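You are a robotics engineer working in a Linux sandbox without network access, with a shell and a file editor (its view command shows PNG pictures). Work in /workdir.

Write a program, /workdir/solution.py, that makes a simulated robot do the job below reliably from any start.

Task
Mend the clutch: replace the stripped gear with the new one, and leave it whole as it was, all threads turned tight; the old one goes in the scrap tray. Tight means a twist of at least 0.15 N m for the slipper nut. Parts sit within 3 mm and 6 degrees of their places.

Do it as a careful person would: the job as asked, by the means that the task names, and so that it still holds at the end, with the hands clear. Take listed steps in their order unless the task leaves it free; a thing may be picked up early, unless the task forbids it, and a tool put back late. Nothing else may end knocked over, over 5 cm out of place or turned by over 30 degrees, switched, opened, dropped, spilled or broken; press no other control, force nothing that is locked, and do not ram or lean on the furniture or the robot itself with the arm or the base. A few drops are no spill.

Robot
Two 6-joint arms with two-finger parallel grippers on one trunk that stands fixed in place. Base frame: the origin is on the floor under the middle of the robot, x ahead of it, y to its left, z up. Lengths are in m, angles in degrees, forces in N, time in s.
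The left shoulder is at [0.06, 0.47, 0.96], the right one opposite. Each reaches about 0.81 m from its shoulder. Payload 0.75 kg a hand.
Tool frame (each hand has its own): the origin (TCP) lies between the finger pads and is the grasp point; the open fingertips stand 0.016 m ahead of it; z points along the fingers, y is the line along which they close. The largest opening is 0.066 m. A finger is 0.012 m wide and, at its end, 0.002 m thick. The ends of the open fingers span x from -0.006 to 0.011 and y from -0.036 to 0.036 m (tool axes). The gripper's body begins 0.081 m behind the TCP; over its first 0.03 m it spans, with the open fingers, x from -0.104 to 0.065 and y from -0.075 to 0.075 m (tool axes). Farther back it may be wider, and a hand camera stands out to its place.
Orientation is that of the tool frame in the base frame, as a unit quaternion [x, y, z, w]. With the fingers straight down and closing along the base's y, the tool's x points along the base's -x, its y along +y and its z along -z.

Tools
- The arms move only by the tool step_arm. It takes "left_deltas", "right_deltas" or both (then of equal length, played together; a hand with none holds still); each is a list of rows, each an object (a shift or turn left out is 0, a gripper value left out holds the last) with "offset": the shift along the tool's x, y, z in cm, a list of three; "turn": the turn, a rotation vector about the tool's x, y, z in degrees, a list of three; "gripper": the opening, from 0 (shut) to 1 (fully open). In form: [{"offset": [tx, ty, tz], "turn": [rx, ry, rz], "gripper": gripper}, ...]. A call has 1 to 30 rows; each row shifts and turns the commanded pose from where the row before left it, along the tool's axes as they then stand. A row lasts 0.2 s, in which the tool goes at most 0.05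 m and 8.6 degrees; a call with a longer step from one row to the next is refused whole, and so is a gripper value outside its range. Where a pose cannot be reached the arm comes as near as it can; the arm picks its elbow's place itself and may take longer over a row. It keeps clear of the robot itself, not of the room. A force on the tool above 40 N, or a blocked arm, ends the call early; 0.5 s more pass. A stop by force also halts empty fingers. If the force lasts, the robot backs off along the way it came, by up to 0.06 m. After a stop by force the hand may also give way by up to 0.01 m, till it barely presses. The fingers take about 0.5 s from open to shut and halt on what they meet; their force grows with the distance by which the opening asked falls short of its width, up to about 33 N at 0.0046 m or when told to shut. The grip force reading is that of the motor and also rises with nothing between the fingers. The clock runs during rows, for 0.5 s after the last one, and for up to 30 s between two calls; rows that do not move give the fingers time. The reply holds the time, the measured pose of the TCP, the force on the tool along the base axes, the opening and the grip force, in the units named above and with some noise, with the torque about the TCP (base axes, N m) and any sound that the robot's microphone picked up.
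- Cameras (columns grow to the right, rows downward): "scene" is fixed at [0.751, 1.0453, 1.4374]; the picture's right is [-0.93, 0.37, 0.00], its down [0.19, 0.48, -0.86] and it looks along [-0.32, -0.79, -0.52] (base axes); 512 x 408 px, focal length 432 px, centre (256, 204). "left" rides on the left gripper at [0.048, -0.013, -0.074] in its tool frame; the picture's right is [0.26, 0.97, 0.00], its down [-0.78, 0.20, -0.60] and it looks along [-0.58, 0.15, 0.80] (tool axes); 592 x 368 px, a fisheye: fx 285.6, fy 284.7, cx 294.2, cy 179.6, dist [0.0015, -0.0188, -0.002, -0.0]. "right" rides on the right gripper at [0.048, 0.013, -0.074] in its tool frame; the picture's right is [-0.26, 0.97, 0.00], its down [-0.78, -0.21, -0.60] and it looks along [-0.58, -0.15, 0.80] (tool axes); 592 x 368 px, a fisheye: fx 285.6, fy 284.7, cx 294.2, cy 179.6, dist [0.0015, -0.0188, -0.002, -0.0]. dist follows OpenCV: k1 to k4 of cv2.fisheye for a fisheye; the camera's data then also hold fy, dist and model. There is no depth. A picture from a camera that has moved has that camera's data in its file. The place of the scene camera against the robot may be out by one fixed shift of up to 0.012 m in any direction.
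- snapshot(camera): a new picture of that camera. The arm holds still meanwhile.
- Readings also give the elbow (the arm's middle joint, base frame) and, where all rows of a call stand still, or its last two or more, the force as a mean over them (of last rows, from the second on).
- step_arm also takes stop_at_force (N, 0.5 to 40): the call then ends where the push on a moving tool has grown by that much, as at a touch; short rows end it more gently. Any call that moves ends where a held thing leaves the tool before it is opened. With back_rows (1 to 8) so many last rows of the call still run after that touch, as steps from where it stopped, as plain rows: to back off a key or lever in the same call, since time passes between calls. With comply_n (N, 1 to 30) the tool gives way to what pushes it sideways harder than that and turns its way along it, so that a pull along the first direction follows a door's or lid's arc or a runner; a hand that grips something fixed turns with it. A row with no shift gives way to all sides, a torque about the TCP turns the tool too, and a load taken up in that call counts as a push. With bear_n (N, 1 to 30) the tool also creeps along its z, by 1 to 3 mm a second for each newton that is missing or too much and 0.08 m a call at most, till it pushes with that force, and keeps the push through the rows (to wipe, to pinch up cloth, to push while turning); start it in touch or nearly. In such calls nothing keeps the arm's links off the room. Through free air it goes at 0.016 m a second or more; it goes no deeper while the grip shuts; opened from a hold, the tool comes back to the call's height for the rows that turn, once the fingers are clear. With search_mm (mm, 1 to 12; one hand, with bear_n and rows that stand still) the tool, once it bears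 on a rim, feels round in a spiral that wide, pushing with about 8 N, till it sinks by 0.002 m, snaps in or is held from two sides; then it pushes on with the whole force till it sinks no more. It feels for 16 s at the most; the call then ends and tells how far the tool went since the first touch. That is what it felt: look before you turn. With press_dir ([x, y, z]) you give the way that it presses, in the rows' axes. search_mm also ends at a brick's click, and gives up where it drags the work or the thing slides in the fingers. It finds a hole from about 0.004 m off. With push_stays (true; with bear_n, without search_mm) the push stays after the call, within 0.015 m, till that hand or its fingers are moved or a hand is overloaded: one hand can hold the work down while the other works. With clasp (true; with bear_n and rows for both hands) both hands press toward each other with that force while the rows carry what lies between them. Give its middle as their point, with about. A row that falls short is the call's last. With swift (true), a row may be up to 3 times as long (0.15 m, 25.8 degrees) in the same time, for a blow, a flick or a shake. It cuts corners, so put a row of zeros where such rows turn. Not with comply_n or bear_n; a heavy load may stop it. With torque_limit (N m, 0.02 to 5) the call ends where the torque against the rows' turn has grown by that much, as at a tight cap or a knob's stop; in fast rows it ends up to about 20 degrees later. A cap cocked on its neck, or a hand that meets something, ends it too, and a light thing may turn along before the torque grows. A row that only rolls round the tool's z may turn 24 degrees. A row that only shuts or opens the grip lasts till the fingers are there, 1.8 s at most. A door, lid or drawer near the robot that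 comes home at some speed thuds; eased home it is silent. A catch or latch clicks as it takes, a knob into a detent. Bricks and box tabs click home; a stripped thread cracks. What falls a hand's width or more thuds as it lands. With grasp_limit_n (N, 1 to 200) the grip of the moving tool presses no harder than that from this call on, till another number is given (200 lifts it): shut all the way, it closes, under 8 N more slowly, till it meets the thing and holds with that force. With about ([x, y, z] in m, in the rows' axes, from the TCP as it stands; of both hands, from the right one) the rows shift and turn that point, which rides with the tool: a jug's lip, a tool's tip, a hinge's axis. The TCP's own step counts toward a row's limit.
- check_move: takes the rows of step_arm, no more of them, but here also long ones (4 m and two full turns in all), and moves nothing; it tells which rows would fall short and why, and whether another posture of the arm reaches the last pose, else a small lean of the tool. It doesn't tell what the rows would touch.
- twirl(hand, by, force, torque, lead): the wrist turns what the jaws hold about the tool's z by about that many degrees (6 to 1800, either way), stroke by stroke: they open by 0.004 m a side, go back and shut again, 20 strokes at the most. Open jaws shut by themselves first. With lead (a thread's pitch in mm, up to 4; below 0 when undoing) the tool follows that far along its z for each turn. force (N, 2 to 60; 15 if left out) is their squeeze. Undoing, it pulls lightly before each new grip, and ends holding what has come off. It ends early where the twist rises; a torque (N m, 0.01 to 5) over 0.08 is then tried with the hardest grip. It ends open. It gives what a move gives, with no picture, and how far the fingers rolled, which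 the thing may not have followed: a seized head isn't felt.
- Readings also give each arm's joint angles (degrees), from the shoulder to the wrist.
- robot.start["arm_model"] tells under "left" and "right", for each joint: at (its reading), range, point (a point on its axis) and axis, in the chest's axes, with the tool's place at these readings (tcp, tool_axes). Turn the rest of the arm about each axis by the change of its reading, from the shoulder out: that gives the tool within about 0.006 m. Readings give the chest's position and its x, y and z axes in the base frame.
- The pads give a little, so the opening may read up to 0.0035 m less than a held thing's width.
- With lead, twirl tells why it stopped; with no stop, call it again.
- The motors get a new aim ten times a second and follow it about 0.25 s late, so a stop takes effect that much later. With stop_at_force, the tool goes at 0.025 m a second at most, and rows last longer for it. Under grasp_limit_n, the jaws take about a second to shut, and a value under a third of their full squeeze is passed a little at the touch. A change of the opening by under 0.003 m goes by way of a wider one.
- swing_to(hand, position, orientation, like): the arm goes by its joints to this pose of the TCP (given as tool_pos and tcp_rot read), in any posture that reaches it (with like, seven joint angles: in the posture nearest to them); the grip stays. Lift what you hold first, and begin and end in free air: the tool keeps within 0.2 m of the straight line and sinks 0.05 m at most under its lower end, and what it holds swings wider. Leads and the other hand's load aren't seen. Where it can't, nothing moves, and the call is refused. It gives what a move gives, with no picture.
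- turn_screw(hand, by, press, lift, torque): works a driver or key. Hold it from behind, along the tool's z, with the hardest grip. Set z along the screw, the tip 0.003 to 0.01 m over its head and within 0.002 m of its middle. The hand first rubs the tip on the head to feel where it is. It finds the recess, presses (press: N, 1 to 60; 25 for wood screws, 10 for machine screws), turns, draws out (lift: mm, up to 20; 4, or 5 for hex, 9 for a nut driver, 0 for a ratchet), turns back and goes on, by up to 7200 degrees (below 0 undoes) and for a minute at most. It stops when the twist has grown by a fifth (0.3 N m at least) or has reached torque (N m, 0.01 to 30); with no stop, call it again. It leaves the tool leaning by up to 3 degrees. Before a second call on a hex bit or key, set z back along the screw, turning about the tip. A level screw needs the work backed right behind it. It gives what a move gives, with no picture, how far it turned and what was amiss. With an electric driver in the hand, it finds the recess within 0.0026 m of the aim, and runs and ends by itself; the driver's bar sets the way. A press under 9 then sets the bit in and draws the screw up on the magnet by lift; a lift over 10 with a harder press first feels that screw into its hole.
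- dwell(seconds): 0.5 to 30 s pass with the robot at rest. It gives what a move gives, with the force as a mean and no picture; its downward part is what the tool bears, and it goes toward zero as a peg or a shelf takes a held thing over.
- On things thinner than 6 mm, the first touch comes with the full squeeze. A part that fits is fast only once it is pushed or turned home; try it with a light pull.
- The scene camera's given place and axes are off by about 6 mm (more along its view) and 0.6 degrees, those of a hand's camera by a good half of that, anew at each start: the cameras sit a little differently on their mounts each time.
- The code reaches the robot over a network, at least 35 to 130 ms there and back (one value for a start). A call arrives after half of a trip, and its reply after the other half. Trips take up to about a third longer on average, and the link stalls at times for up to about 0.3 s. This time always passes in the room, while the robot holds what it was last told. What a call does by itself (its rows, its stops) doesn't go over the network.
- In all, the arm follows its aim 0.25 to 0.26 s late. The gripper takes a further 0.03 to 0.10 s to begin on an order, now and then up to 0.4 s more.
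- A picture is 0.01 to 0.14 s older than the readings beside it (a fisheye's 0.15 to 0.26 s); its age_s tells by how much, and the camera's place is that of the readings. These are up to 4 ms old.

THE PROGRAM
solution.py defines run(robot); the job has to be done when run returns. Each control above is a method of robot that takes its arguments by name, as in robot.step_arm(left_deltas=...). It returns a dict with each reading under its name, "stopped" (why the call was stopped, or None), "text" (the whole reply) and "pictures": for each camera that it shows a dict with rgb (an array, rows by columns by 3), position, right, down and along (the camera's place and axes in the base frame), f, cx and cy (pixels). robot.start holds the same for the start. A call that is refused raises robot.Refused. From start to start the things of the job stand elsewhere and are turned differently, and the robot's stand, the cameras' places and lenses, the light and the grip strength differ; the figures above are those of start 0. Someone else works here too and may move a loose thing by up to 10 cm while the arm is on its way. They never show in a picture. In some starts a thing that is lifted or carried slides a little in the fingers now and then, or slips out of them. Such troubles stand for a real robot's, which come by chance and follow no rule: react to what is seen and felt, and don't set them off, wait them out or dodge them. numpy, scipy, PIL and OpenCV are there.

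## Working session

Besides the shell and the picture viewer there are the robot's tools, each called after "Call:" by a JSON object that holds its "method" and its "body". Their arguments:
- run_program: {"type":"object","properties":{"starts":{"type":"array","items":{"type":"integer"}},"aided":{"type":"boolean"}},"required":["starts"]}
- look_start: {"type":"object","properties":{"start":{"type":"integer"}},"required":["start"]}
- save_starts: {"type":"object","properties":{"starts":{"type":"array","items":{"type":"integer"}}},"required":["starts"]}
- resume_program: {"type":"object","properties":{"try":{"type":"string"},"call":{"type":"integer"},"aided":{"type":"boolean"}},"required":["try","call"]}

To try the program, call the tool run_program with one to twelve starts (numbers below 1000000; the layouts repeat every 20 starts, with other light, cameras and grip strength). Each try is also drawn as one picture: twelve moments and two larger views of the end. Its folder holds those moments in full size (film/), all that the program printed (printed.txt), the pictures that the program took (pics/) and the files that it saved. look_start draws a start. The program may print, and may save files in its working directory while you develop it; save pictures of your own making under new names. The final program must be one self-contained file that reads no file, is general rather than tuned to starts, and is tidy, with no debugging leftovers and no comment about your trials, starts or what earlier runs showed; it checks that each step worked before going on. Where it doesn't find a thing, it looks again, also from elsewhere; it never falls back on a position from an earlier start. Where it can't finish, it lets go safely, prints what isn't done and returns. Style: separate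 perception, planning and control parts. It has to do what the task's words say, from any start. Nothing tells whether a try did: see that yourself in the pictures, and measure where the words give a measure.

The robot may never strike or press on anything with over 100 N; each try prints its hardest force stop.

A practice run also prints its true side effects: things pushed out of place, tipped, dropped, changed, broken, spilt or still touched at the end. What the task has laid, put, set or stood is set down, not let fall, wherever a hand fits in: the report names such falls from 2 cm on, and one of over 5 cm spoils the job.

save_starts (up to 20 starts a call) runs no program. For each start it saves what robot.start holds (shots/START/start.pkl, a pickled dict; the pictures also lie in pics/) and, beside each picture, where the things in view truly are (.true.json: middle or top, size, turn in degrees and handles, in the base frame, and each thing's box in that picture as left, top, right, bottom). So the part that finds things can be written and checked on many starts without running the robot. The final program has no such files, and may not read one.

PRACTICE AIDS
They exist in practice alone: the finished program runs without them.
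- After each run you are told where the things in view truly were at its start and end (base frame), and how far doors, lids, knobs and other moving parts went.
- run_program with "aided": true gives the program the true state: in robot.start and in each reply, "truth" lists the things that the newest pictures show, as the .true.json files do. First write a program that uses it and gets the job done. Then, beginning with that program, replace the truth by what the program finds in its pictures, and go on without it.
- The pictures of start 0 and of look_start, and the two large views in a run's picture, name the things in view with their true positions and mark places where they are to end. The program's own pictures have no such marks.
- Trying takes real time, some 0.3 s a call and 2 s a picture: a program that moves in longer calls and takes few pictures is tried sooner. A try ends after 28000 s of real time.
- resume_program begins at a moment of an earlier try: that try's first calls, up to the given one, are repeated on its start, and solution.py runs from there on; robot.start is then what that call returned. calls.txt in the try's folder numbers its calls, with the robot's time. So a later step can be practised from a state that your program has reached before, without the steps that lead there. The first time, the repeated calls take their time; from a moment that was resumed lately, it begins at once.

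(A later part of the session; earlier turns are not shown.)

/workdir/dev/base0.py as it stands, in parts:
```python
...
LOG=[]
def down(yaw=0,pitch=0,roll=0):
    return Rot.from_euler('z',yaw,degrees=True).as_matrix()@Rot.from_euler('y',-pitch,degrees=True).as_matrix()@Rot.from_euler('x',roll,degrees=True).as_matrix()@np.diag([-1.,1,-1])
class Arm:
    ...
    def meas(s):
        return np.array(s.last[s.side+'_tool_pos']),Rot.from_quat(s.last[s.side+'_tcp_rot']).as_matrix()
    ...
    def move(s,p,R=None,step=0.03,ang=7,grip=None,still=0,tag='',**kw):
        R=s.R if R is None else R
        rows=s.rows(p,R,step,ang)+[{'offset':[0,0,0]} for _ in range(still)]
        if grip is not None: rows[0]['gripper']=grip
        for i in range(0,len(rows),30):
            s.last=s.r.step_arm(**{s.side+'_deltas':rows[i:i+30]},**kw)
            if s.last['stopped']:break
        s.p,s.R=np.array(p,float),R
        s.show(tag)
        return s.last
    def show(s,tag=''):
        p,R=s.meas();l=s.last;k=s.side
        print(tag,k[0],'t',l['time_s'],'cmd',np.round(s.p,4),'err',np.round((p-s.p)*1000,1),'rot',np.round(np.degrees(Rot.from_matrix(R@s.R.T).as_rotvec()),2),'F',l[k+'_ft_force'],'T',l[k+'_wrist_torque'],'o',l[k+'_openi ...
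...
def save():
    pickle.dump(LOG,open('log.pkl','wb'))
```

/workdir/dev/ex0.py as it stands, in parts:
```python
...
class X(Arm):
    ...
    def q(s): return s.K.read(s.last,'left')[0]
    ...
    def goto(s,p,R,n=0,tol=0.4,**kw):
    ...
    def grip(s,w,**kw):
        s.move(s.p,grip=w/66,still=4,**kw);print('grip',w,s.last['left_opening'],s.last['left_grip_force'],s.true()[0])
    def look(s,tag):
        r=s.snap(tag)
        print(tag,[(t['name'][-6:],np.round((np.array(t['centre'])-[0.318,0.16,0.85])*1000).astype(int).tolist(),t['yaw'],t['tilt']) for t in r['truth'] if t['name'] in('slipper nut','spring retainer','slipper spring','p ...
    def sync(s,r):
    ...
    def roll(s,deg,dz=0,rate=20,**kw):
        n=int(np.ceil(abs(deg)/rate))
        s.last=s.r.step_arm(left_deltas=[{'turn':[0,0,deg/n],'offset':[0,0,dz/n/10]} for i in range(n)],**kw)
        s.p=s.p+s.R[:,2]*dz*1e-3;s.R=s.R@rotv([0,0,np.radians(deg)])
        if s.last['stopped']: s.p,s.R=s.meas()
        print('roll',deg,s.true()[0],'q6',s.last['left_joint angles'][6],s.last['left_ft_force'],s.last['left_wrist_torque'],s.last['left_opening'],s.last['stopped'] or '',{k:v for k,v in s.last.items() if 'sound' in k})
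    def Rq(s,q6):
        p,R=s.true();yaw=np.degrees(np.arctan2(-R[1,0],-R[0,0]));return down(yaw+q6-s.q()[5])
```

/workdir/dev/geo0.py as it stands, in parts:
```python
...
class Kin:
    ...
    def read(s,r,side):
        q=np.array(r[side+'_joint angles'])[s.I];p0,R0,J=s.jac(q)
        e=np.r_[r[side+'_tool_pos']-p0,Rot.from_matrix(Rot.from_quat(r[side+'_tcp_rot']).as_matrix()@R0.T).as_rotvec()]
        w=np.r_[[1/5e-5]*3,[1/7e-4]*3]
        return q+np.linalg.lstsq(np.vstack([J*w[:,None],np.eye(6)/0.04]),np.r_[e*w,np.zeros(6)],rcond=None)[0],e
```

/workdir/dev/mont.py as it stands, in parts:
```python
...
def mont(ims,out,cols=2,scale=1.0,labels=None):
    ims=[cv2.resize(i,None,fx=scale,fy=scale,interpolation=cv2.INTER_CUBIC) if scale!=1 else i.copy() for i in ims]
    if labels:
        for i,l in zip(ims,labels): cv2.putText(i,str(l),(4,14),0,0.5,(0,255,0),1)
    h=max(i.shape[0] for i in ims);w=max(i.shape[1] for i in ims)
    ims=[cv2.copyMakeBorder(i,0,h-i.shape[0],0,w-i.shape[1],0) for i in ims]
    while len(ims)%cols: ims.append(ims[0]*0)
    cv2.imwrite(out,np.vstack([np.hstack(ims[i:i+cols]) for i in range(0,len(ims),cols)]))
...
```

```bash
cd /workdir; D=$(ls -d runs/* | tail -1); echo $D; grep . $D/printed.txt | grep -v "^goto.* 1[56]0" | sed "s/('w gear[^)]*)//" | grep -v "above\|gripped\|carried\|down" | cut -c1-260; F=($(ls $D/pics/*_left.png)); echo ${#F[@]}
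```

```text
runs/008_start0
['stopped', 'text', 'time_s', 'left_tool_pos', 'left_tcp_rot', 'left_ft_force', 'left_mean force', 'left_wrist_torque', 'left_opening', 'left_grip_force', 'left_joint angles', 'left_elbow', 'right_tool_pos', 'right_tcp_rot', 'right_ft_force', 'right_mean force
roll 199.71858298653174 [ -0.18  -0.81 125.81] q6 -39.3 [-1.2, -0.1, 0.2] [-0.04, -0.05, 0.04] 0.0398  {}
grip 41 0.0408 0.0 [  0.65  -0.31 150.42]
goto [  0.    0.  132.2] 3 err [-0.13 -0.1   0.02] [-3.7, 3.4, -2.2] 0.0408 
goto [  0.    0.  126.2] 1 err [-0.1  -0.11 -0.39] [0.0, 0.0, 2.4] 0.0408 
grip 0 0.0247 18.7 [ -0.39  -0.12 124.58]
goto [  0.    0.  133.1] 0 err [-0.12 -0.09 -0.66] [-2.3, 3.4, -3.0] 0.0247 
goto [  0.   0. 140.] 0 err [ 0.49 -0.84  0.82] [-0.2, 0.8, -3.3] 0.0247 
nut lifted [, (' plate', [0, 0, 75], -90.0, 0), ('spring', [0, 0, 88], -90.0, 0), ('tainer', [0, 0, 99], -90.0, 0), ('er nut', [1, -1, 130], -65.0, 1), ('d gear', [0, 0, 65], -90.0, 0), ('earbox', [10, 0, 56], -90.0, 0)]
goto [100. -60.  35.] 2 err [ 0.66 -0.38  1.41] [-7.2, 8.3, -0.4] 0.0244 
goto [100.  -60.   17.5] 3 err [ 0.76 -0.32 -0.28] [1.0, -0.4, -0.5] 0.0244 
grip 41 0.0406 0.2 [100.59 -59.81  17.34]
goto [100. -60.  60.] 0 err [-1.1  -0.53 -4.23] [0.1, -1.0, -3.5] 0.0406 
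nut parked [, (' plate', [0, 0, 75], -90.0, 0), ('er nut', [100, -61, 5], -63.0, 0), ('d gear', [0, 0, 65], -90.0, 0), ('earbox', [10, 0, 56], -90.0, 0)]
grip 33 0.0333 0.1 [  1.34  -0.92 151.24]
goto [  0.    0.  118.5] 3 err [-0.08  0.54  0.26] [0.6, -0.8, -0.6] 0.0333 
goto [  0.    0.  112.5] 2 err [-0.33  0.19  0.44] [-1.9, 3.0, -1.0] 0.0333 
grip 0 0.0166 18.4 [ -0.23   0.19 112.94]
goto [  0.     0.   121.67] 0 err [-0.68  0.16  0.14] [0.7, 0.4, -4.4] 0.0166 
goto [  0.     0.   130.83] 0 err [-0.05 -0.57 -0.43] [-1.2, 0.6, -3.1] 0.0166 
goto [  0.   0. 140.] 0 err [ 0.08 -0.62 -0.36] [-0.5, 0.1, -4.0] 0.0166 
ret lifted [, (' plate', [0, 0, 75], -90.0, 0), ('spring', [-1, 0, 88], -90.0, 0), ('tainer', [0, -1, 126], -90.0, 0), ('er nut', [100, -61, 5], -63.0, 0), ('d gear', [0, 0, 65], -90.0, 0), ('earbox', [10, 0, 56], -90.0, 0)]
goto [100. -10.  35.] 2 err [-0.75 -0.6   0.9 ] [-5.4, 4.8, -0.5] 0.0166 
goto [100.  -10.   17.5] 3 err [-1.01 -0.42  0.73] [-3.8, 2.8, 2.1] 0.0166 
grip 33 0.0328 0.0 [ 99.25 -10.81  18.21]
goto [100. -10.  60.] 0 err [-0.73 -0.31 -1.51] [0.1, 0.3, -4.0] 0.0328 
ret parked [, (' plate', [0, 0, 75], -90.0, 0), ('spring', [-1, 0, 88], -90.0, 0), ('tainer', [98, -10, 4], -90.0, 0), ('er nut', [100, -61, 5], -63.0, 0), ('d gear', [0, 0, 65], -90.0, 0), ('earbox', [10, 0, 56], -90.0, 0)]
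grip 30 0.0296 0.0 [  0.21   0.32 150.6 ]
goto [  0.    0.  104.5] 3 err [ 0.24 -1.55  1.51] [1.1, -1.5, -0.2] 0.0296 
goto [ 0.   0.  98.5] 6 err [-0.1   0.21  0.74] [-1.5, 2.6, 0.3] 0.0296 
grip 0 0.0138 20.4 [-0.44 -0.77 99.29]
goto [  0.     0.   108.88] 0 err [-0.36  0.17  0.65] [0.1, -0.7, -3.8] 0.0138 
goto [  0.     0.   119.25] 0 err [-0.47 -0.03  1.98] [0.6, 0.3, -4.1] 0.0138 
goto [  0.     0.   129.62] 0 err [-0.54  0.32  1.01] [0.9, 0.2, -4.2] 0.0138 
goto [  0.   0. 140.] 0 err [-0.29 -0.04  1.43] [0.4, 0.7, -3.5] 0.0138 
spring lifted [, (' plate', [0, 0, 75], -90.0, 0), ('spring', [0, 1, 130], -90.0, 0), ('tainer', [98, -10, 4], -90.0, 0), ('er nut', [100, -61, 5], -63.0, 0), ('d gear', [0, 0, 65], -90.0, 0), ('earbox', [10, 0, 56], -90.0, 0)]
goto [100.  40.  35.] 2 err [ 0.54 -0.2  -1.11] [5.2, -3.8, 0.1] 0.0138 
goto [100.   40.   17.5] 3 err [-0.18  0.07  0.76] [-0.2, 0.4, -0.2] 0.0138 
grip 30 0.0299 0.1 [99.19 40.11 18.46]
goto [100.  40.  60.] 0 err [-0.68 -0.03 -0.58] [-0.9, -0.1, -3.2] 0.0299 
spring parked [, (' plate', [0, 0, 75], -90.0, 0), ('spring', [100, 41, 7], -90.0, 0), ('tainer', [98, -10, 4], -90.0, 0), ('er nut', [100, -61, 5], -63.0, 0), ('d gear', [0, 0, 65], -90.0, 0), ('earbox', [10, 0, 56], -90.0, 0)]
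grip 51 0.051 0.2 [ -0.08  -0.01 150.99]
goto [ 0.   0.  91.7] 3 err [-0.35 -0.22  0.62] [-2.8, 4.7, 0.2] 0.051 
goto [ 0.   0.  85.7] 6 err [-0.28  0.14 -0.22] [1.0, -1.4, -1.0] 0.051 
grip 0 0.0341 18.2 [-0.47  0.36 85.58]
goto [ 0.    0.   96.56] 0 err [-0.49  0.8   0.29] [0.2, 0.0, -3.6] 0.0341 
goto [  0.     0.   107.42] 0 err [-0.62  0.66 -0.18] [0.1, 0.0, -3.7] 0.0341 
goto [  0.     0.   118.28] 0 err [-0.69  0.72 -0.06] [1.3, 0.3, -4.8] 0.0341 
goto [  0.     0.   129.14] 0 err [-0.46  0.81 -1.71] [0.4, 0.2, -4.2] 0.0341 
goto [  0.   0. 140.] 0 err [-0.39  0.65  0.05] [-0.3, 1.0, -4.0] 0.0341 
plate lifted [, (' plate', [0, 0, 130], -90.0, 0), ('spring', [100, 41, 7], -90.0, 0), ('tainer', [98, -10, 4], -90.0, 0), ('er nut', [100, -61, 5], -63.0, 0), ('d gear', [0, 0, 65], -90.0, 0), ('earbox', [10, 0, 56], -90.0, 0)]
goto [100.  95.  35.] 2 err [-0.71 -0.51 -0.18] [-4.4, 2.8, -0.4] 0.0341 
goto [100.   95.   16.7] 3 err [ 0.72 -0.87  0.53] [3.3, -0.9, 0.1] 0.0341 
grip 51 0.0512 0.1 [99.9  93.93 16.92]
goto [100.  95.  60.] 0 err [-2.32 -0.76 -1.34] [0.8, -0.6, -3.9] 0.0512 
plate parked [, (' plate', [101, 93, 6], -90.0, 0), ('spring', [100, 41, 7], -90.0, 0), ('tainer', [98, -10, 4], -90.0, 0), ('er nut', [100, -61, 5], -63.0, 0), ('d gear', [0, 0, 65], -90.0, 0), ('earbox', [10, 0, 56], -90.0, 0)]
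grip 66 0.066 0.0 [ -0.61  -2.27 150.73]
goto [ 0.   0.  84.5] 3 err [-0.68  0.01  0.76] [-4.7, 4.7, -0.1] 0.066 
goto [ 0.   0.  78.5] 10 err [ 0.89 -1.36  6.11] [-4.0, 3.4, 24.4] 0.0655 
grip 0 0.058 17.7 [ 3.61 -1.39 84.5 ]
goto [ 0.    0.   88.75] 0 err [-0.38 -0.65 -2.97] [1.3, -0.2, -1.9] 0.0057 
goto [ 0.  0. 99.] 0 err [ -3.16   3.   -12.1 ] [0.5, 0.6, -10.1] 0.0057 
goto [  0.     0.   109.25] 0 err [ -4.17   3.88 -16.71] [2.1, -1.9, -19.6] 0.0057 
goto [  0.    0.  119.5] 0 err [ -3.84   3.74 -17.36] [1.4, -1.5, -17.5] 0.006 
goto [  0.     0.   129.75] 0 err [ -2.9    2.49 -17.82] [0.5, -1.2, -19.3] 0.0057 
goto [  0.   0. 140.] 0 err [ -3.16   2.56 -17.76] [0.7, -2.0, -18.5] 0.0057 
gear lifted [, (' plate', [101, 93, 6], -90.0, 0), ('spring', [100, 41, 7], -90.0, 0), ('tainer', [98, -10, 4], -90.0, 0), ('er nut', [100, -61, 5], -63.0, 0), ('d gear', [-4, 4, 67], -103.0, 2), ('earbox', [5, 3, 58], -93.0, 2)]
goto [ -20. -130.   35.] 2 err [-1.75  2.58 -8.13] [0.3, 1.0, -4.2] 0.0 
goto [ -20.  -130.    17.5] 3 err [-1.18  0.41 -1.29] [-2.7, 2.5, 9.0] 0.0 
grip 66 0.0655 0.1 [ -26.75 -132.99   16.54]
goto [ -20. -130.   60.] 0 err [ -1.96   2.11 -16.33] [0.2, -0.3, -3.5] 0.066 
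gear parked [, (' plate', [101, 93, 6], -90.0, 0), ('spring', [100, 41, 7], -90.0, 0), ('tainer', [98, -10, 4], -90.0, 0), ('er nut', [100, -61, 5], -63.0, 0), ('d gear', [-7, 4, 65], -101.0, 0), ('earbox', [3, 3, 56], -93.0, 0)]
grip 66 0.066 0.1 [ -21.11 -129.58  147.51]
bare [, (' plate', [101, 93, 6], -90.0, 0), ('spring', [100, 41, 7], -90.0, 0), ('tainer', [98, -10, 4], -90.0, 0), ('d gear', [-7, 4, 65], -101.0, 0), ('earbox', [3, 3, 56], -93.0, 0)]
bare [, (' plate', [101, 93, 6], -90.0, 0), ('spring', [100, 41, 7], -90.0, 0), ('tainer', [98, -10, 4], -90.0, 0), ('er nut', [100, -61, 5], -63.0, 0), ('d gear', [-7, 4, 65], -101.0, 0), ('earbox', [3, 3, 56], -93.0, 0)]
goto [-50.   0. 130.] 2 err [-0.79  1.69 -5.27] [0.6, 0.7, -3.6] 0.066 
bare [, (' plate', [101, 93, 6], -90.0, 0), ('spring', [100, 41, 7], -90.0, 0), ('tainer', [98, -10, 4], -90.0, 0), ('er nut', [100, -61, 5], -63.0, 0), ('d gear', [-7, 4, 65], -101.0, 0), ('earbox', [3, 3, 56], -93.0, 0)]
33
```

```bash
cd /workdir; cat > /tmp/t.py <<'E'
import sys;sys.path.insert(0,'dev')
from geo0 import *;from mont import mont
L=pickle.load(open('runs/008_start0/log.pkl','rb'))
S=[l for l in L if l[0].endswith(('lifted','carried','parked')) and not l[0].startswith('gear')]
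S=sorted(S,key=lambda l:l[0].split()[1])+[l for l in L if l[0] in('ret above','spring above','plate above','gear above')]
mont([l[2]['pictures']['left']['rgb'][10:215,185:405,::-1] for l in S],'/tmp/a.png',4,2,[l[0] for l in S])
E
python3 /tmp/t.py
```

```text
(no output)
```

View /tmp/a.png

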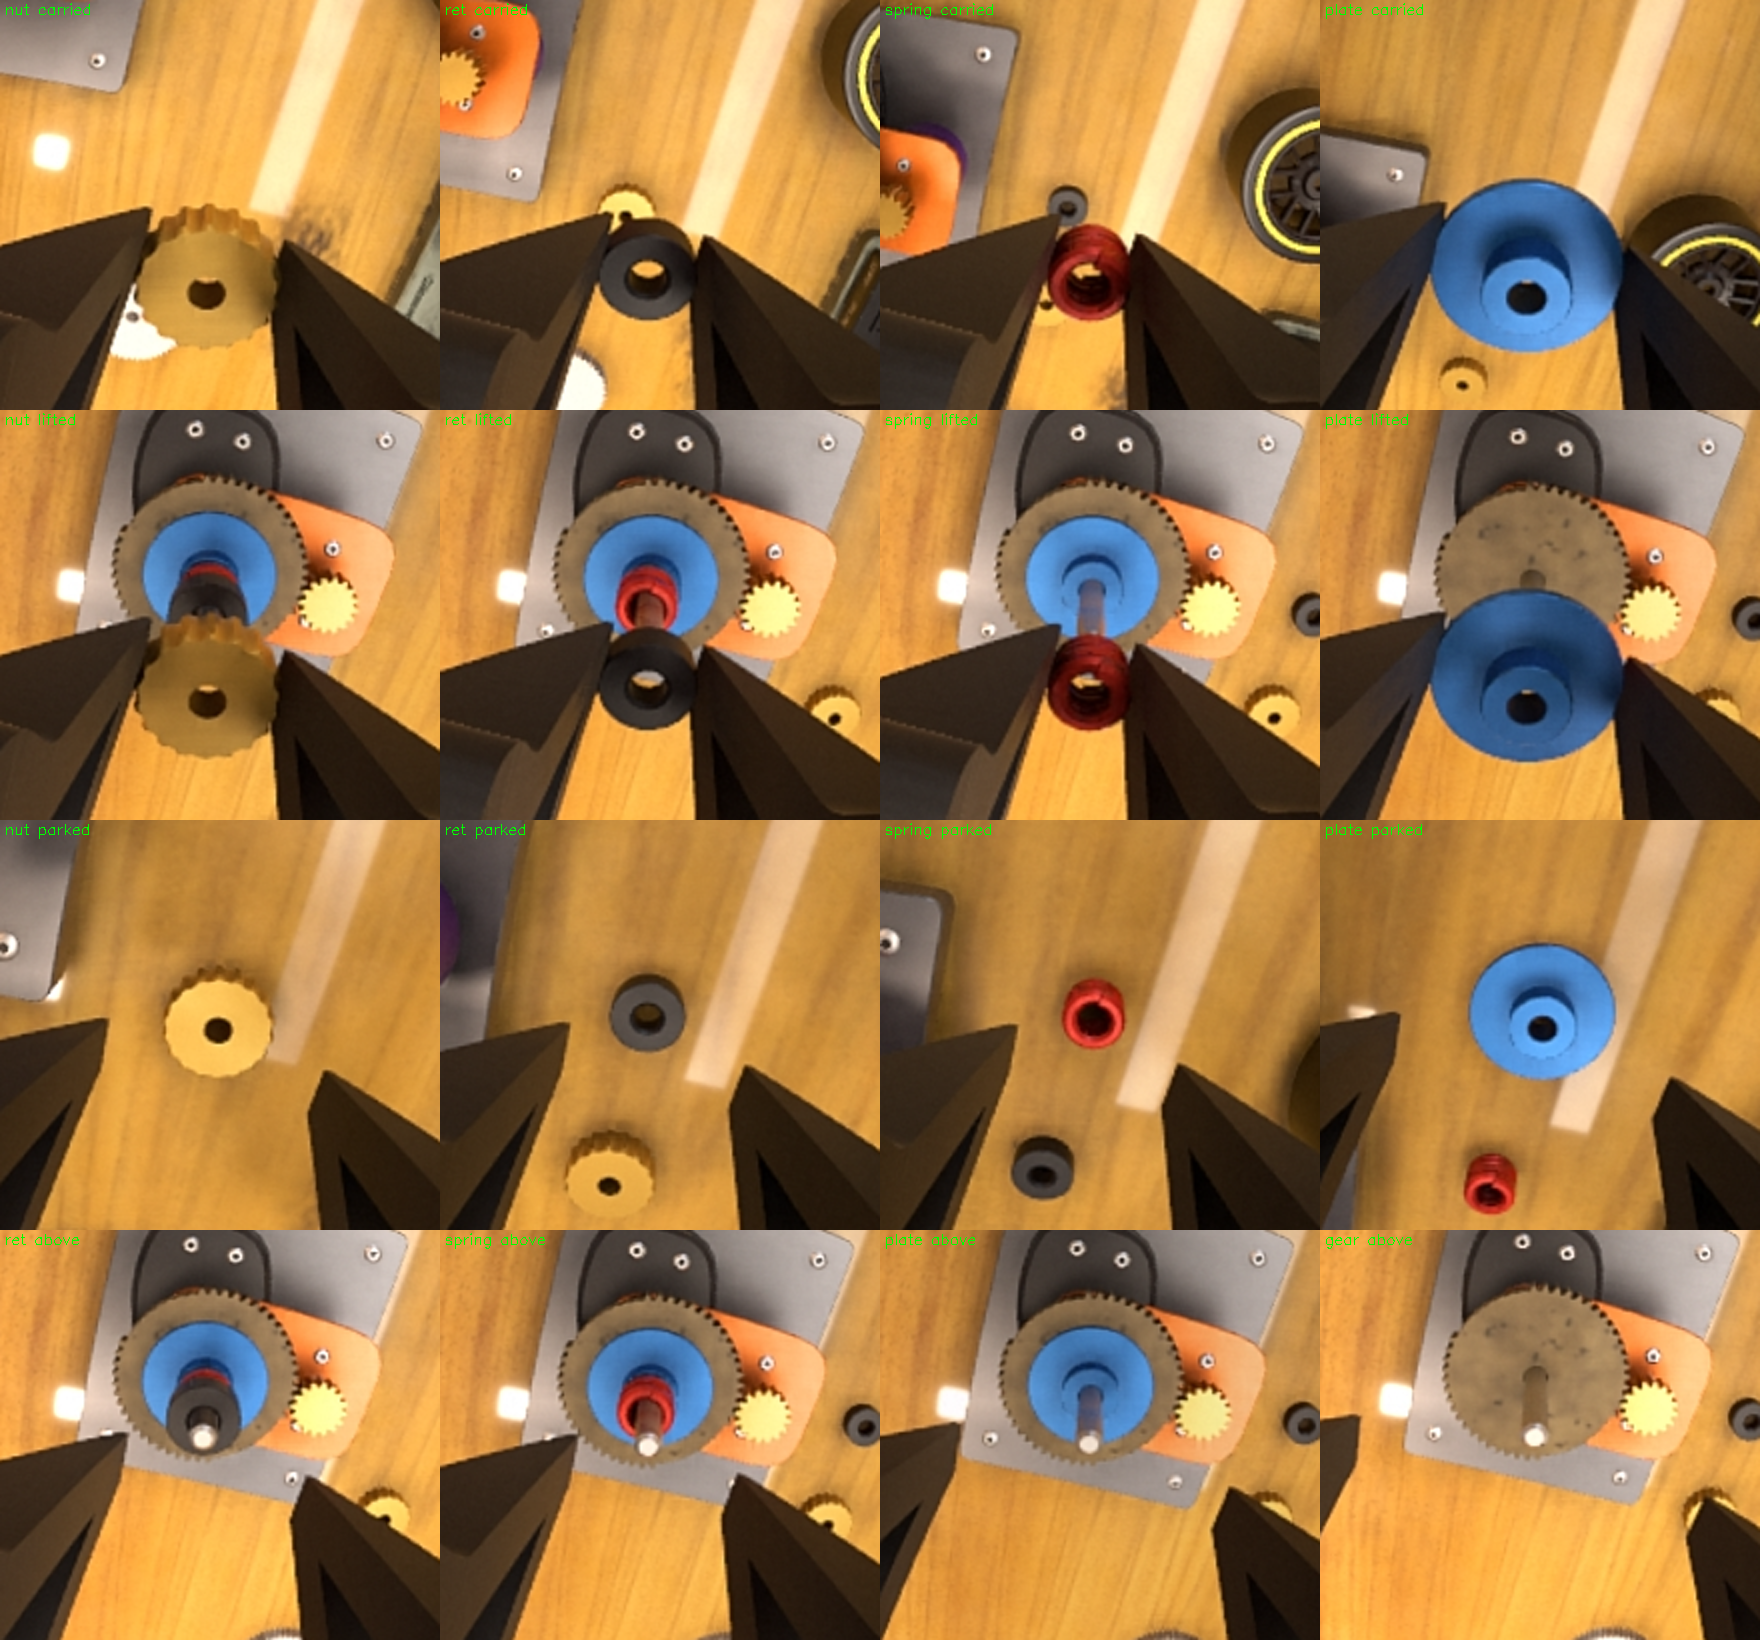

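```bash
cd /workdir; grep -n snapshot runs/008_start0/calls.txt | tail -11 | head -3; python3 - <<'E'
s=open('/workdir/dev/base0.py').read()
s=s.replace("        s.show(tag)\n","        if s.last['stopped']: s.p,s.R=s.meas()\n        s.show(tag)\n")
open('/workdir/dev/base0.py','w').write(s)
s=open('/workdir/dev/ex0.py').read()
s=s.replace("def look(s,tag):","def look(s,tag,only=''):").replace("'gearbox','new gear')])","'gearbox','new gear') and (only in t['name'] or t['name']=='gearbox')])")
open('/workdir/dev/ex0.py','w').write(s)
E
cat dev/base0.py dev/geo0.py dev/ex0.py > solution.py; cat >> solution.py <<'E'
def run(robot):
  try:
    LOG.append(('start','left',dict(robot.start),dict(robot.start)))
    L=X(robot);R=down(-10)
    for name,zb,w,spot in [('gear',61,53,(-20,-130))]:
        z=zb+16+1.5
        L.goto([0,0,150],R,2);L.grip(min(w+16,66));L.look(name+' above','d gear')
        L.goto([0,0,z+10],R,3);L.goto([0,0,z],R,10)
        L.grip(0,grasp_limit_n=20);L.look(name+' gripped','d gear')
        for zz in np.linspace(z,140,int((140-z)/12)+2)[1:]: L.goto([0,0,zz],R,0,step=0.003)
        L.look(name+' lifted','d gear')
        L.goto([0,0,160],R);L.goto([*spot,160],R);L.look(name+' carried','d gear')
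        L.goto([*spot,35],R,2);L.goto([*spot,z-zb],R,3,step=0.003);L.look(name+' down','d gear')
        L.grip(min(w+16,66));L.goto([*spot,60],R);L.look(name+' parked','d gear');L.goto([*spot,160],R)
    L.goto([0,0,150],R,2);L.look('bare','xx')
    L.goto([-20,30,150],down(-50),2);L.look('bare','xx')
    L.goto([-70,-10,105],down(0,40),2);L.look('bare','xx')
    L.goto([-20,0,160],R,2)
    for name,zb,w,spot,R in [('d gear',61,53,(-20,-130),down(-13.5)),('plate',69,35,(101,93),down(-90)),('r spring',81,14,(100,41),down(-90)),('ret',95,17,(98,-10),down(-90)),('nut',108.7,25,(100,-61),down(-90))]:
        g=16+(1.5 if name!='plate' else 0.7)
        L.goto([*spot,160],R);L.grip(min(w+16,66));L.goto([*spot,35],R,2);L.goto([*spot,g],R,8,step=0.003)
        L.grip(0,grasp_limit_n=200);L.goto([*spot,160],R)
        R=down(-10)
        L.goto([0,0,160],R);L.goto([0,0,113+g+4],R,10);L.look(name+' hover',name)
        L.goto([0,0,113+g-4],R,0,step=0.002);L.look(name+' in',name)
        L.goto([0,0,zb+g],R,1,step=0.003);L.look(name+' seated',name)
        L.grip(min(w+16,66));L.goto([0,0,150],R,step=0.01);L.look(name+' left',name)
  finally:
    save();print('\n'*3000)
E
```

```text
226:226 269.8 s snapshot
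229:229 272.6 s snapshot
235:235 279.1 s snapshot
```

Call:
{"method": "resume_program", "body": {"try": "008_start0", "call": 234, "aided": true}}

```text
start 0: the program ran to its end; ended at 525 s after 219 calls; force stops 0; side effects: none; picture: runs/009_start0/film.png
truly, at the start (base frame, m): new gear middle [0.405, -0.009, 0.854], turned 28.0 degrees; pressure plate middle [0.318, 0.16, 0.925], turned -90.0 degrees; slipper spring middle [0.318, 0.16, 0.938], turned -90.0 degrees; slipper nut middle [0.318, 0.16, 0.958], turned -90.0 degrees; stripped gear middle [0.318, 0.16, 0.915], turned -90.0 degrees; scrap tray top [0.288, -0.122, 0.854], turned -76.0 degrees; steering wheel middle [0.516, 0.306, 1.002], turned to 0.0 degrees (shut 0.0, open 35.0); steering trim knob middle [0.557, 0.318, 1.043], turned to -0.0 degrees (shut -90.0, open 90.0); transmitter power switch middle [0.557, 0.367, 1.042], slid to 0.0 (shut 0.0, open 0.008); radio transmitter middle [0.56, 0.332, 0.966], turned -90.0 degrees; throttle trigger middle [0.56, 0.359, 0.951], turned to -0.0 degrees (shut 0.0, open 24.0); gearbox middle [0.328, 0.16, 0.906], turned -90.0 degrees; yellow-ringed spare front wheel middle [0.51, 0.2, 0.867], turned -90.0 degrees; clutch leaflet middle [0.335, 0.569, 0.983], turned -92.0 degrees; truing lever middle [0.576, 0.053, 1.005], turned to -0.0 degrees (shut 0.0, open 28.0); truer arbor middle [0.583, 0.03, 0.92], turned to -0.0 degrees (shut 0.0, open 360.0)
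truly, at the end (base frame, m): new gear middle [0.405, -0.009, 0.854], turned 28.0 degrees; pressure plate middle [0.318, 0.16, 0.925], turned -10.0 degrees; slipper spring middle [0.317, 0.161, 0.938], turned -10.0 degrees; slipper nut middle [0.318, 0.16, 0.964], turned 17.0 degrees; stripped gear middle [0.318, 0.16, 0.915], turned -88.0 degrees; scrap tray top [0.288, -0.122, 0.854], turned -76.0 degrees; gearbox middle [0.328, 0.16, 0.906], turned -90.0 degrees; yellow-ringed spare front wheel middle [0.51, 0.2, 0.867], turned -90.0 degrees; steering wheel middle [0.516, 0.306, 1.002], turned to 0.0 degrees (shut 0.0, open 35.0); truer switch middle [0.544, 0.104, 0.89], slid to 0.0 (shut 0.0, open 0.012); truing lever middle [0.576, 0.053, 1.005], turned to -0.0 degrees (shut 0.0, open 28.0); steering trim knob middle [0.557, 0.318, 1.043], turned to -0.0 degrees (shut -90.0, open 90.0); radio transmitter middle [0.56, 0.332, 0.966], turned -90.0 degrees; truer arbor middle [0.583, 0.03, 0.92], turned to -0.0 degrees (shut 0.0, open 360.0); throttle trigger middle [0.56, 0.359, 0.951], turned to -0.0 degrees (shut 0.0, open 24.0); transmitter power switch middle [0.557, 0.367, 1.042], slid to 0.0 (shut 0.0, open 0.008)
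truly, parts that move: steering wheel turns from 0 (shut) to 35 (open) degrees: 0 at the start, 0 to 0 on the way, 0 at the end; steering trim knob turns from -90 (shut) to 90 (open) degrees: -0 at the start, -0 to -0 on the way, -0 at the end; transmitter power switch slides from 0 (shut) to 8 (open) mm: 0 at the start, 0 to 0 on the way, 0 at the end; throttle trigger turns from 0 (shut) to 24 (open) degrees: -0 at the start, -0 to -0 on the way, -0 at the end; truing lever turns from 0 (shut) to 28 (open) degrees: -0 at the start, -0 to -0 on the way, -0 at the end; truer arbor turns from 0 (shut) to 360 (open) degrees: -0 at the start, -0 to -0 on the way, -0 at the end; truer switch slides from 0 (shut) to 12 (open) mm: 0 at the start, 0 to 0 on the way, 0 at the end
```

```bash
cd /workdir; D=$(ls -d runs/* | tail -1); echo $D; grep . $D/printed.txt | grep -v "^goto.* \(1[56]0\|35\)\.\]" | grep -v "above\|gripped\|carried\|down" | cut -c1-200| sed 's/  */ /g'; cat > /tmp/t.py <<'E'
import sys;sys.path.insert(0,'dev')
from geo0 import *;from mont import mont
L=pickle.load(open('runs/009_start0/log.pkl','rb'))
S=[l for l in L if l[0] in ('gear carried','gear parked','bare','d gear hover','d gear seated','nut hover')]
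mont([l[2]['pictures']['left']['rgb'][0:215,185:405,::-1] for l in S],'/tmp/a.png',4,2,[l[0] for l in S])
E
python3 /tmp/t.py
```

```text
runs/009_start0
grip 66 0.066 0.1 [ -0.17 -0.21 149.91]
goto [ 0. 0. 88.5] 3 err [-0.17 0.1 -0.45] [-1.9, 2.1, -1.2] 0.066 
goto [ 0. 0. 78.5] 3 err [-0.2 0.25 0.06] [-3.6, 2.6, -0.9] 0.066 
grip 0 0.053 19.3 [-0.1 0.06 79.37]
goto [ 0. 0. 88.75] 0 err [-1.08 -0.26 -0.65] [0.7, -0.9, -3.1] 0.053 
goto [ 0. 0. 99.] 0 err [-0.83 0.1 -1.39] [0.1, -0.1, -4.2] 0.053 
goto [ 0. 0. 109.25] 0 err [-1.06 0.37 -1.15] [1.3, -0.5, -4.9] 0.053 
goto [ 0. 0. 119.5] 0 err [-0.9 0.24 -0.5 ] [0.2, -1.2, -5.0] 0.053 
goto [ 0. 0. 129.75] 0 err [-1.14 0.5 -0.75] [0.1, -0.6, -3.3] 0.053 
goto [ 0. 0. 140.] 0 err [-1.29 0.84 -1.09] [-1.2, 0.6, -4.1] 0.053 
gear lifted [('d gear', [-1, 1, 125], -91.0, 0), ('earbox', [10, 0, 56], -90.0, 0)]
goto [ -20. -130. 17.5] 1 err [-0.28 -0.18 0.61] [1.5, -2.1, 7.1] 0.053 
grip 66 0.0658 0.1 [ -20.6 -129.48 16.39]
goto [ -20. -130. 60.] 0 err [-1.05 1.64 -4.22] [-0.4, 1.2, -2.2] 0.066 
gear parked [('d gear', [-21, -129, 4], -91.0, 0), ('earbox', [10, 0, 56], -90.0, 0)]
bare [('earbox', [10, 0, 56], -90.0, 0)]
bare [('earbox', [10, 0, 56], -90.0, 0)]
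goto [-70. -10. 105.] 2 err [ 1. 1.56 -0.6 ] [0.6, -0.8, -3.4] 0.066 
bare [('earbox', [10, 0, 56], -90.0, 0)]
grip 66 0.066 0.1 [ -23.87 -130.41 159.04]
goto [ -20. -130. 17.5] 8 err [ 0.08 -0.3 -1.01] [4.9, -7.7, -0.6] 0.066 
grip 0 0.0528 33.2 [ -20.52 -129.96 16.78]
goto [ 0. 0. 134.5] 8 err [-0.35 -0.08 0.71] [-2.2, 2.7, -0.5] 0.0528 
d gear hover [('d gear', [0, 0, 123], -88.0, 0), ('earbox', [10, 0, 56], -90.0, 0)]
goto [ 0. 0. 126.5] 0 err [-0.67 0.39 -0.39] [1.7, -0.7, 2.6] 0.0528 
d gear in [('d gear', [0, 1, 114], -88.0, 0), ('earbox', [10, 0, 56], -90.0, 0)]
goto [ 0. 0. 78.5] 1 err [-0.84 0.26 -0.06] [-2.8, 3.0, -1.9] 0.0528 
d gear seated [('d gear', [0, 1, 66], -88.0, 0), ('earbox', [10, 0, 56], -90.0, 0)]
grip 66 0.066 0.0 [-0.03 0.37 78.38]
d gear left [('d gear', [0, 0, 65], -88.0, 0), ('earbox', [10, 0, 56], -90.0, 0)]
grip 51 0.051 0.0 [101.65 94.24 158.39]
goto [101. 93. 16.7] 8 err [ 0.06 -0.82 0.56] [1.6, -0.7, 1.5] 0.051 
grip 0 0.0338 33.4 [101.26 92.77 17.17]
goto [ 0. 0. 133.7] 10 err [-0.42 0.32 0.42] [-1.3, 3.2, -1.4] 0.0338 
plate hover [(' plate', [-1, 0, 123], -10.0, 0), ('earbox', [10, 0, 56], -90.0, 0)]
goto [ 0. 0. 125.7] 0 err [ 0.23 -0.32 0.89] [1.1, -0.9, 2.4] 0.0338 
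plate in [(' plate', [-1, 0, 115], -10.0, 0), ('earbox', [10, 0, 56], -90.0, 0)]
goto [ 0. 0. 85.7] 1 err [ 0.38 -0.18 2.08] [-0.5, 0.7, 2.0] 0.0338 
plate seated [(' plate', [0, 0, 76], -10.0, 0), ('earbox', [10, 0, 56], -90.0, 0)]
grip 51 0.0507 0.1 [-0.7 0.44 86.43]
plate left [(' plate', [0, 0, 75], -10.0, 0), ('earbox', [10, 0, 56], -90.0, 0)]
grip 30 0.0299 0.1 [ 98.82 43.27 161.51]
goto [100. 41. 17.5] 7 err [ 0.28 -0.14 0.74] [1.1, 0.1, 1.0] 0.0299 
grip 0 0.0135 32.7 [99.97 40.66 18.12]
goto [ 0. 0. 134.5] 10 err [ 0.18 0.03 -0.07] [-1.0, 0.1, -1.0] 0.0135 
r spring hover [('spring', [0, 0, 123], -10.0, 0), ('earbox', [10, 0, 56], -90.0, 0)]
goto [ 0. 0. 126.5] 0 err [-0.77 0.31 0.4 ] [0.7, -1.1, 0.8] 0.0135 
r spring in [('spring', [-1, 1, 116], -10.0, 0), ('earbox', [10, 0, 56], -90.0, 0)]
goto [ 0. 0. 98.5] 1 err [-0.6 0.51 1.23] [-3.0, 2.7, -1.7] 0.0135 
r spring seated [('spring', [-1, 1, 89], -10.0, 0), ('earbox', [10, 0, 56], -90.0, 0)]
grip 30 0.0296 0.1 [-0.78 0.72 99.74]
r spring left [('spring', [-1, 1, 88], -10.0, 0), ('earbox', [10, 0, 56], -90.0, 0)]
grip 33 0.0325 0.1 [ 97.23 -9.53 160.62]
goto [ 98. -10. 17.5] 8 err [ 0.11 -0.03 0.84] [-0.1, -0.3, 1.1] 0.0325 
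grip 0 0.0164 33.2 [ 98.11 -10.03 18.25]
goto [ 0. 0. 134.5] 10 err [-0.02 0.12 0.72] [-0.5, 0.2, 0.4] 0.0164 
ret hover [('tainer', [1, 0, 121], -10.0, 0), ('earbox', [10, 0, 56], -90.0, 0)]
goto [ 0. 0. 126.5] 0 err [-1.15 0.07 1.6 ] [0.9, -0.8, 2.9] 0.0164 
ret in [('tainer', [-1, 0, 114], -10.0, 0), ('earbox', [10, 0, 56], -90.0, 0)]
goto [ 0. 0. 112.5] 1 err [-0.73 0.23 0.72] [-3.7, 3.4, 0.6] 0.0164 
ret seated [('tainer', [0, 0, 99], -9.0, 0), ('earbox', [10, 0, 56], -90.0, 0)]
grip 33 0.0333 0.0 [ -0.72 0.23 112.93]
ret left [('tainer', [0, 0, 99], -10.0, 0), ('earbox', [10, 0, 56], -90.0, 0)]
grip 41 0.0413 0.1 [ 99.02 -59.54 160.91]
goto [100. -61. 17.5] 8 err [0.33 0.39 0.77] [0.1, -0.7, 0.1] 0.0413 
grip 0 0.0242 32.7 [ 99.95 -60.22 18.17]
goto [ 0. 0. 134.5] 6 err [0.29 0.01 0.42] [0.5, -1.7, 0.2] 0.0242 
nut hover [('er nut', [1, 0, 122], 17.0, 0), ('earbox', [10, 0, 56], -90.0, 0)]
goto [ 0. 0. 126.5] 0 err [-0.86 0.29 1.29] [1.4, -1.8, 2.2] 0.0242 
nut in [('er nut', [0, 0, 115], 17.0, 0), ('earbox', [10, 0, 56], -90.0, 0)]
goto [ 0. 0. 126.2] 1 err [-0.93 0.09 0.42] [-3.9, 4.7, -3.2] 0.0242 
nut seated [('er nut', [0, 0, 114], 17.0, 0), ('earbox', [10, 0, 56], -90.0, 0)]
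grip 41 0.0411 0.0 [ -0.32 0.59 127.24]
nut left [('er nut', [0, 0, 114], 17.0, 0), ('earbox', [10, 0, 56], -90.0, 0)]
```

View /tmp/a.png

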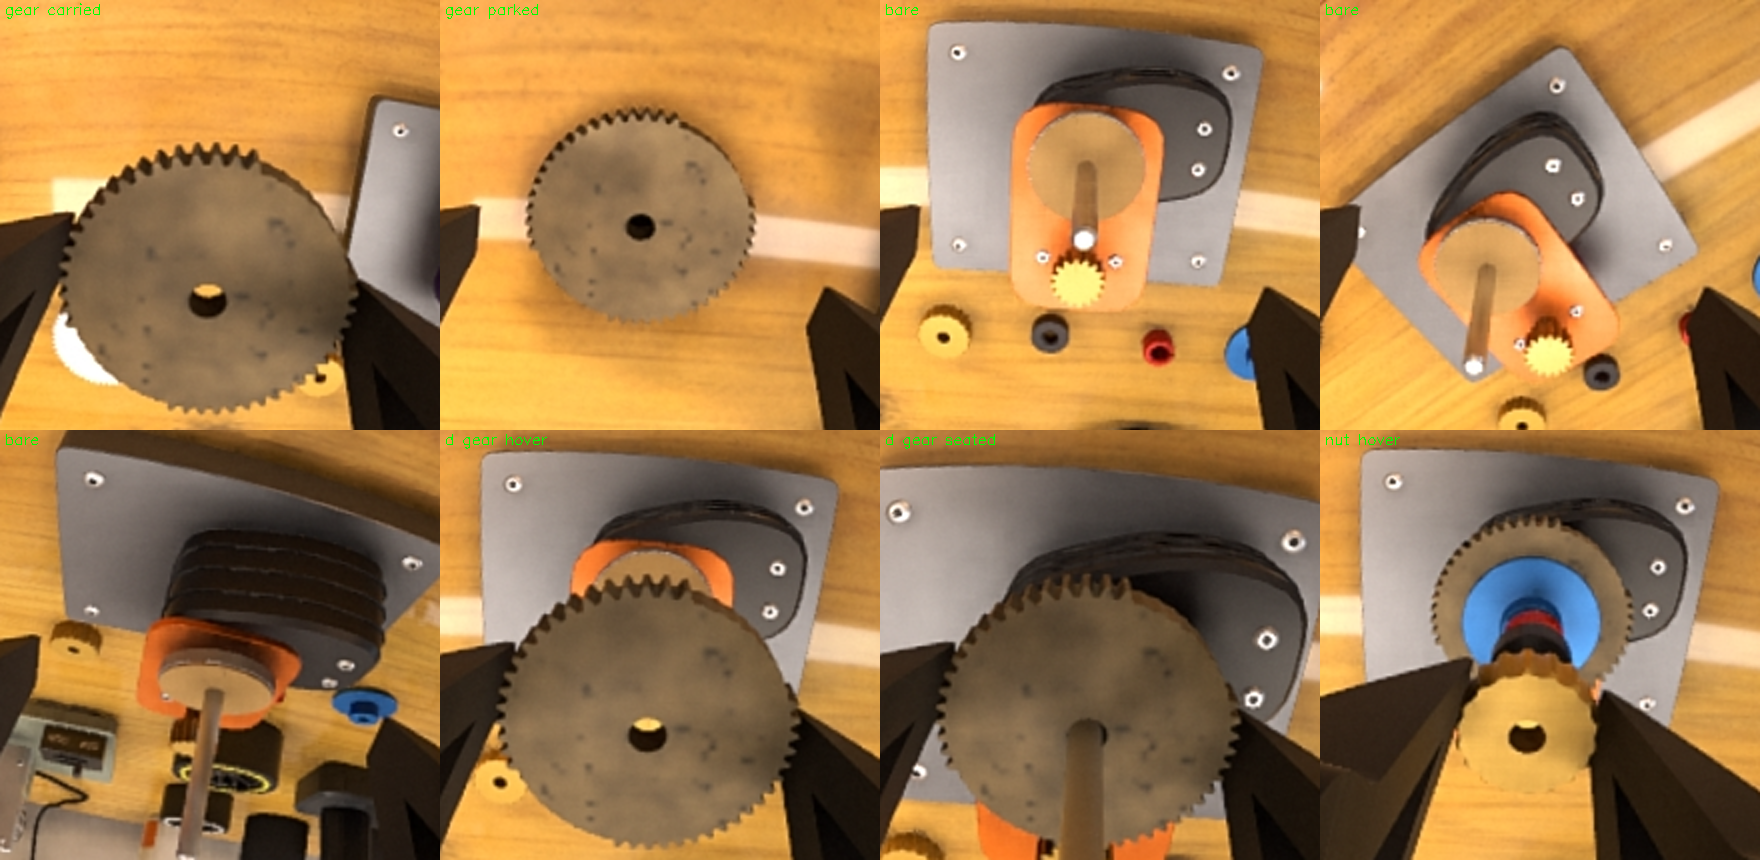

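```bash
cd /workdir; tail -2 runs/009_start0/calls.txt; cat dev/base0.py dev/geo0.py dev/ex0.py > solution.py; cat >> solution.py <<'E'
def run(robot):
  try:
    LOG.append(('start','left',dict(robot.start),dict(robot.start)))
    L=X(robot)
    for i in range(7):
        L.roll(L.q()[5]-160)
        L.goto([0,0,125.5-0.88*i],L.Rq(160),12)
        L.grip(0,grasp_limit_n=25)
        if i<6: L.roll(320,dz=2,torque_limit=0.15)
        else:
            for k in range(36):
                L.roll(8,dz=0.05)
                if k%4==3: L.look('tw','nut')
        L.look('tw','nut')
        L.grip(40)
    L.look('end')
  finally:
    save();print('\n'*3000)
E
```

```text
452 525.0 s step_arm
453 525.1 s snapshot
```

Call:
{"method": "resume_program", "body": {"try": "009_start0", "call": 452, "aided": true}}

```text
start 0: the program ran to its end; ended at 707 s after 171 calls; force stops 0; side effects: none; picture: runs/010_start0/film.png
truly, at the start (base frame, m): new gear middle [0.405, -0.009, 0.854], turned 28.0 degrees; pressure plate middle [0.318, 0.16, 0.925], turned -90.0 degrees; slipper spring middle [0.318, 0.16, 0.938], turned -90.0 degrees; slipper nut middle [0.318, 0.16, 0.958], turned -90.0 degrees; stripped gear middle [0.318, 0.16, 0.915], turned -90.0 degrees; scrap tray top [0.288, -0.122, 0.854], turned -76.0 degrees; steering wheel middle [0.516, 0.306, 1.002], turned to 0.0 degrees (shut 0.0, open 35.0); steering trim knob middle [0.557, 0.318, 1.043], turned to -0.0 degrees (shut -90.0, open 90.0); transmitter power switch middle [0.557, 0.367, 1.042], slid to 0.0 (shut 0.0, open 0.008); radio transmitter middle [0.56, 0.332, 0.966], turned -90.0 degrees; throttle trigger middle [0.56, 0.359, 0.951], turned to -0.0 degrees (shut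 0.0, open 24.0); gearbox middle [0.328, 0.16, 0.906], turned -90.0 degrees; yellow-ringed spare front wheel middle [0.51, 0.2, 0.867], turned -90.0 degrees; clutch leaflet middle [0.335, 0.569, 0.983], turned -92.0 degrees; truing lever middle [0.576, 0.053, 1.005], turned to -0.0 degrees (shut 0.0, open 28.0); truer arbor middle [0.583, 0.03, 0.92], turned to -0.0 degrees (shut 0.0, open 360.0)
truly, at the end (base frame, m): new gear middle [0.405, -0.009, 0.854], turned 28.0 degrees; pressure plate middle [0.318, 0.16, 0.925], turned -10.0 degrees; slipper spring middle [0.318, 0.161, 0.938], turned -11.0 degrees; slipper nut middle [0.318, 0.16, 0.958], turned -22.0 degrees; stripped gear middle [0.318, 0.16, 0.915], turned -88.0 degrees; scrap tray top [0.288, -0.122, 0.854], turned -76.0 degrees; gearbox middle [0.328, 0.16, 0.906], turned -90.0 degrees; yellow-ringed spare front wheel middle [0.51, 0.2, 0.867], turned -90.0 degrees; steering wheel middle [0.516, 0.306, 1.002], turned to 0.0 degrees (shut 0.0, open 35.0); truing lever middle [0.576, 0.053, 1.005], turned to -0.0 degrees (shut 0.0, open 28.0); radio transmitter middle [0.56, 0.332, 0.966], turned -90.0 degrees; steering trim knob middle [0.557, 0.318, 1.043], turned to -0.0 degrees (shut -90.0, open 90.0); truer arbor middle [0.583, 0.03, 0.92], turned to -0.0 degrees (shut 0.0, open 360.0); scrap tray middle [0.288, -0.122, 0.86], turned -76.0 degrees; throttle trigger middle [0.56, 0.359, 0.951], turned to -0.0 degrees (shut 0.0, open 24.0); transmitter power switch middle [0.557, 0.367, 1.042], slid to 0.0 (shut 0.0, open 0.008)
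truly, parts that move: steering wheel turns from 0 (shut) to 35 (open) degrees: 0 at the start, 0 to 0 on the way, 0 at the end; steering trim knob turns from -90 (shut) to 90 (open) degrees: -0 at the start, -0 to -0 on the way, -0 at the end; transmitter power switch slides from 0 (shut) to 8 (open) mm: 0 at the start, 0 to 0 on the way, 0 at the end; throttle trigger turns from 0 (shut) to 24 (open) degrees: -0 at the start, -0 to -0 on the way, -0 at the end; truing lever turns from 0 (shut) to 28 (open) degrees: -0 at the start, -0 to -0 on the way, -0 at the end; truer arbor turns from 0 (shut) to 360 (open) degrees: -0 at the start, -0 to -0 on the way, -0 at the end; truer switch slides from 0 (shut) to 12 (open) mm: 0 at the start, 0 to 0 on the way, 0 at the end
```

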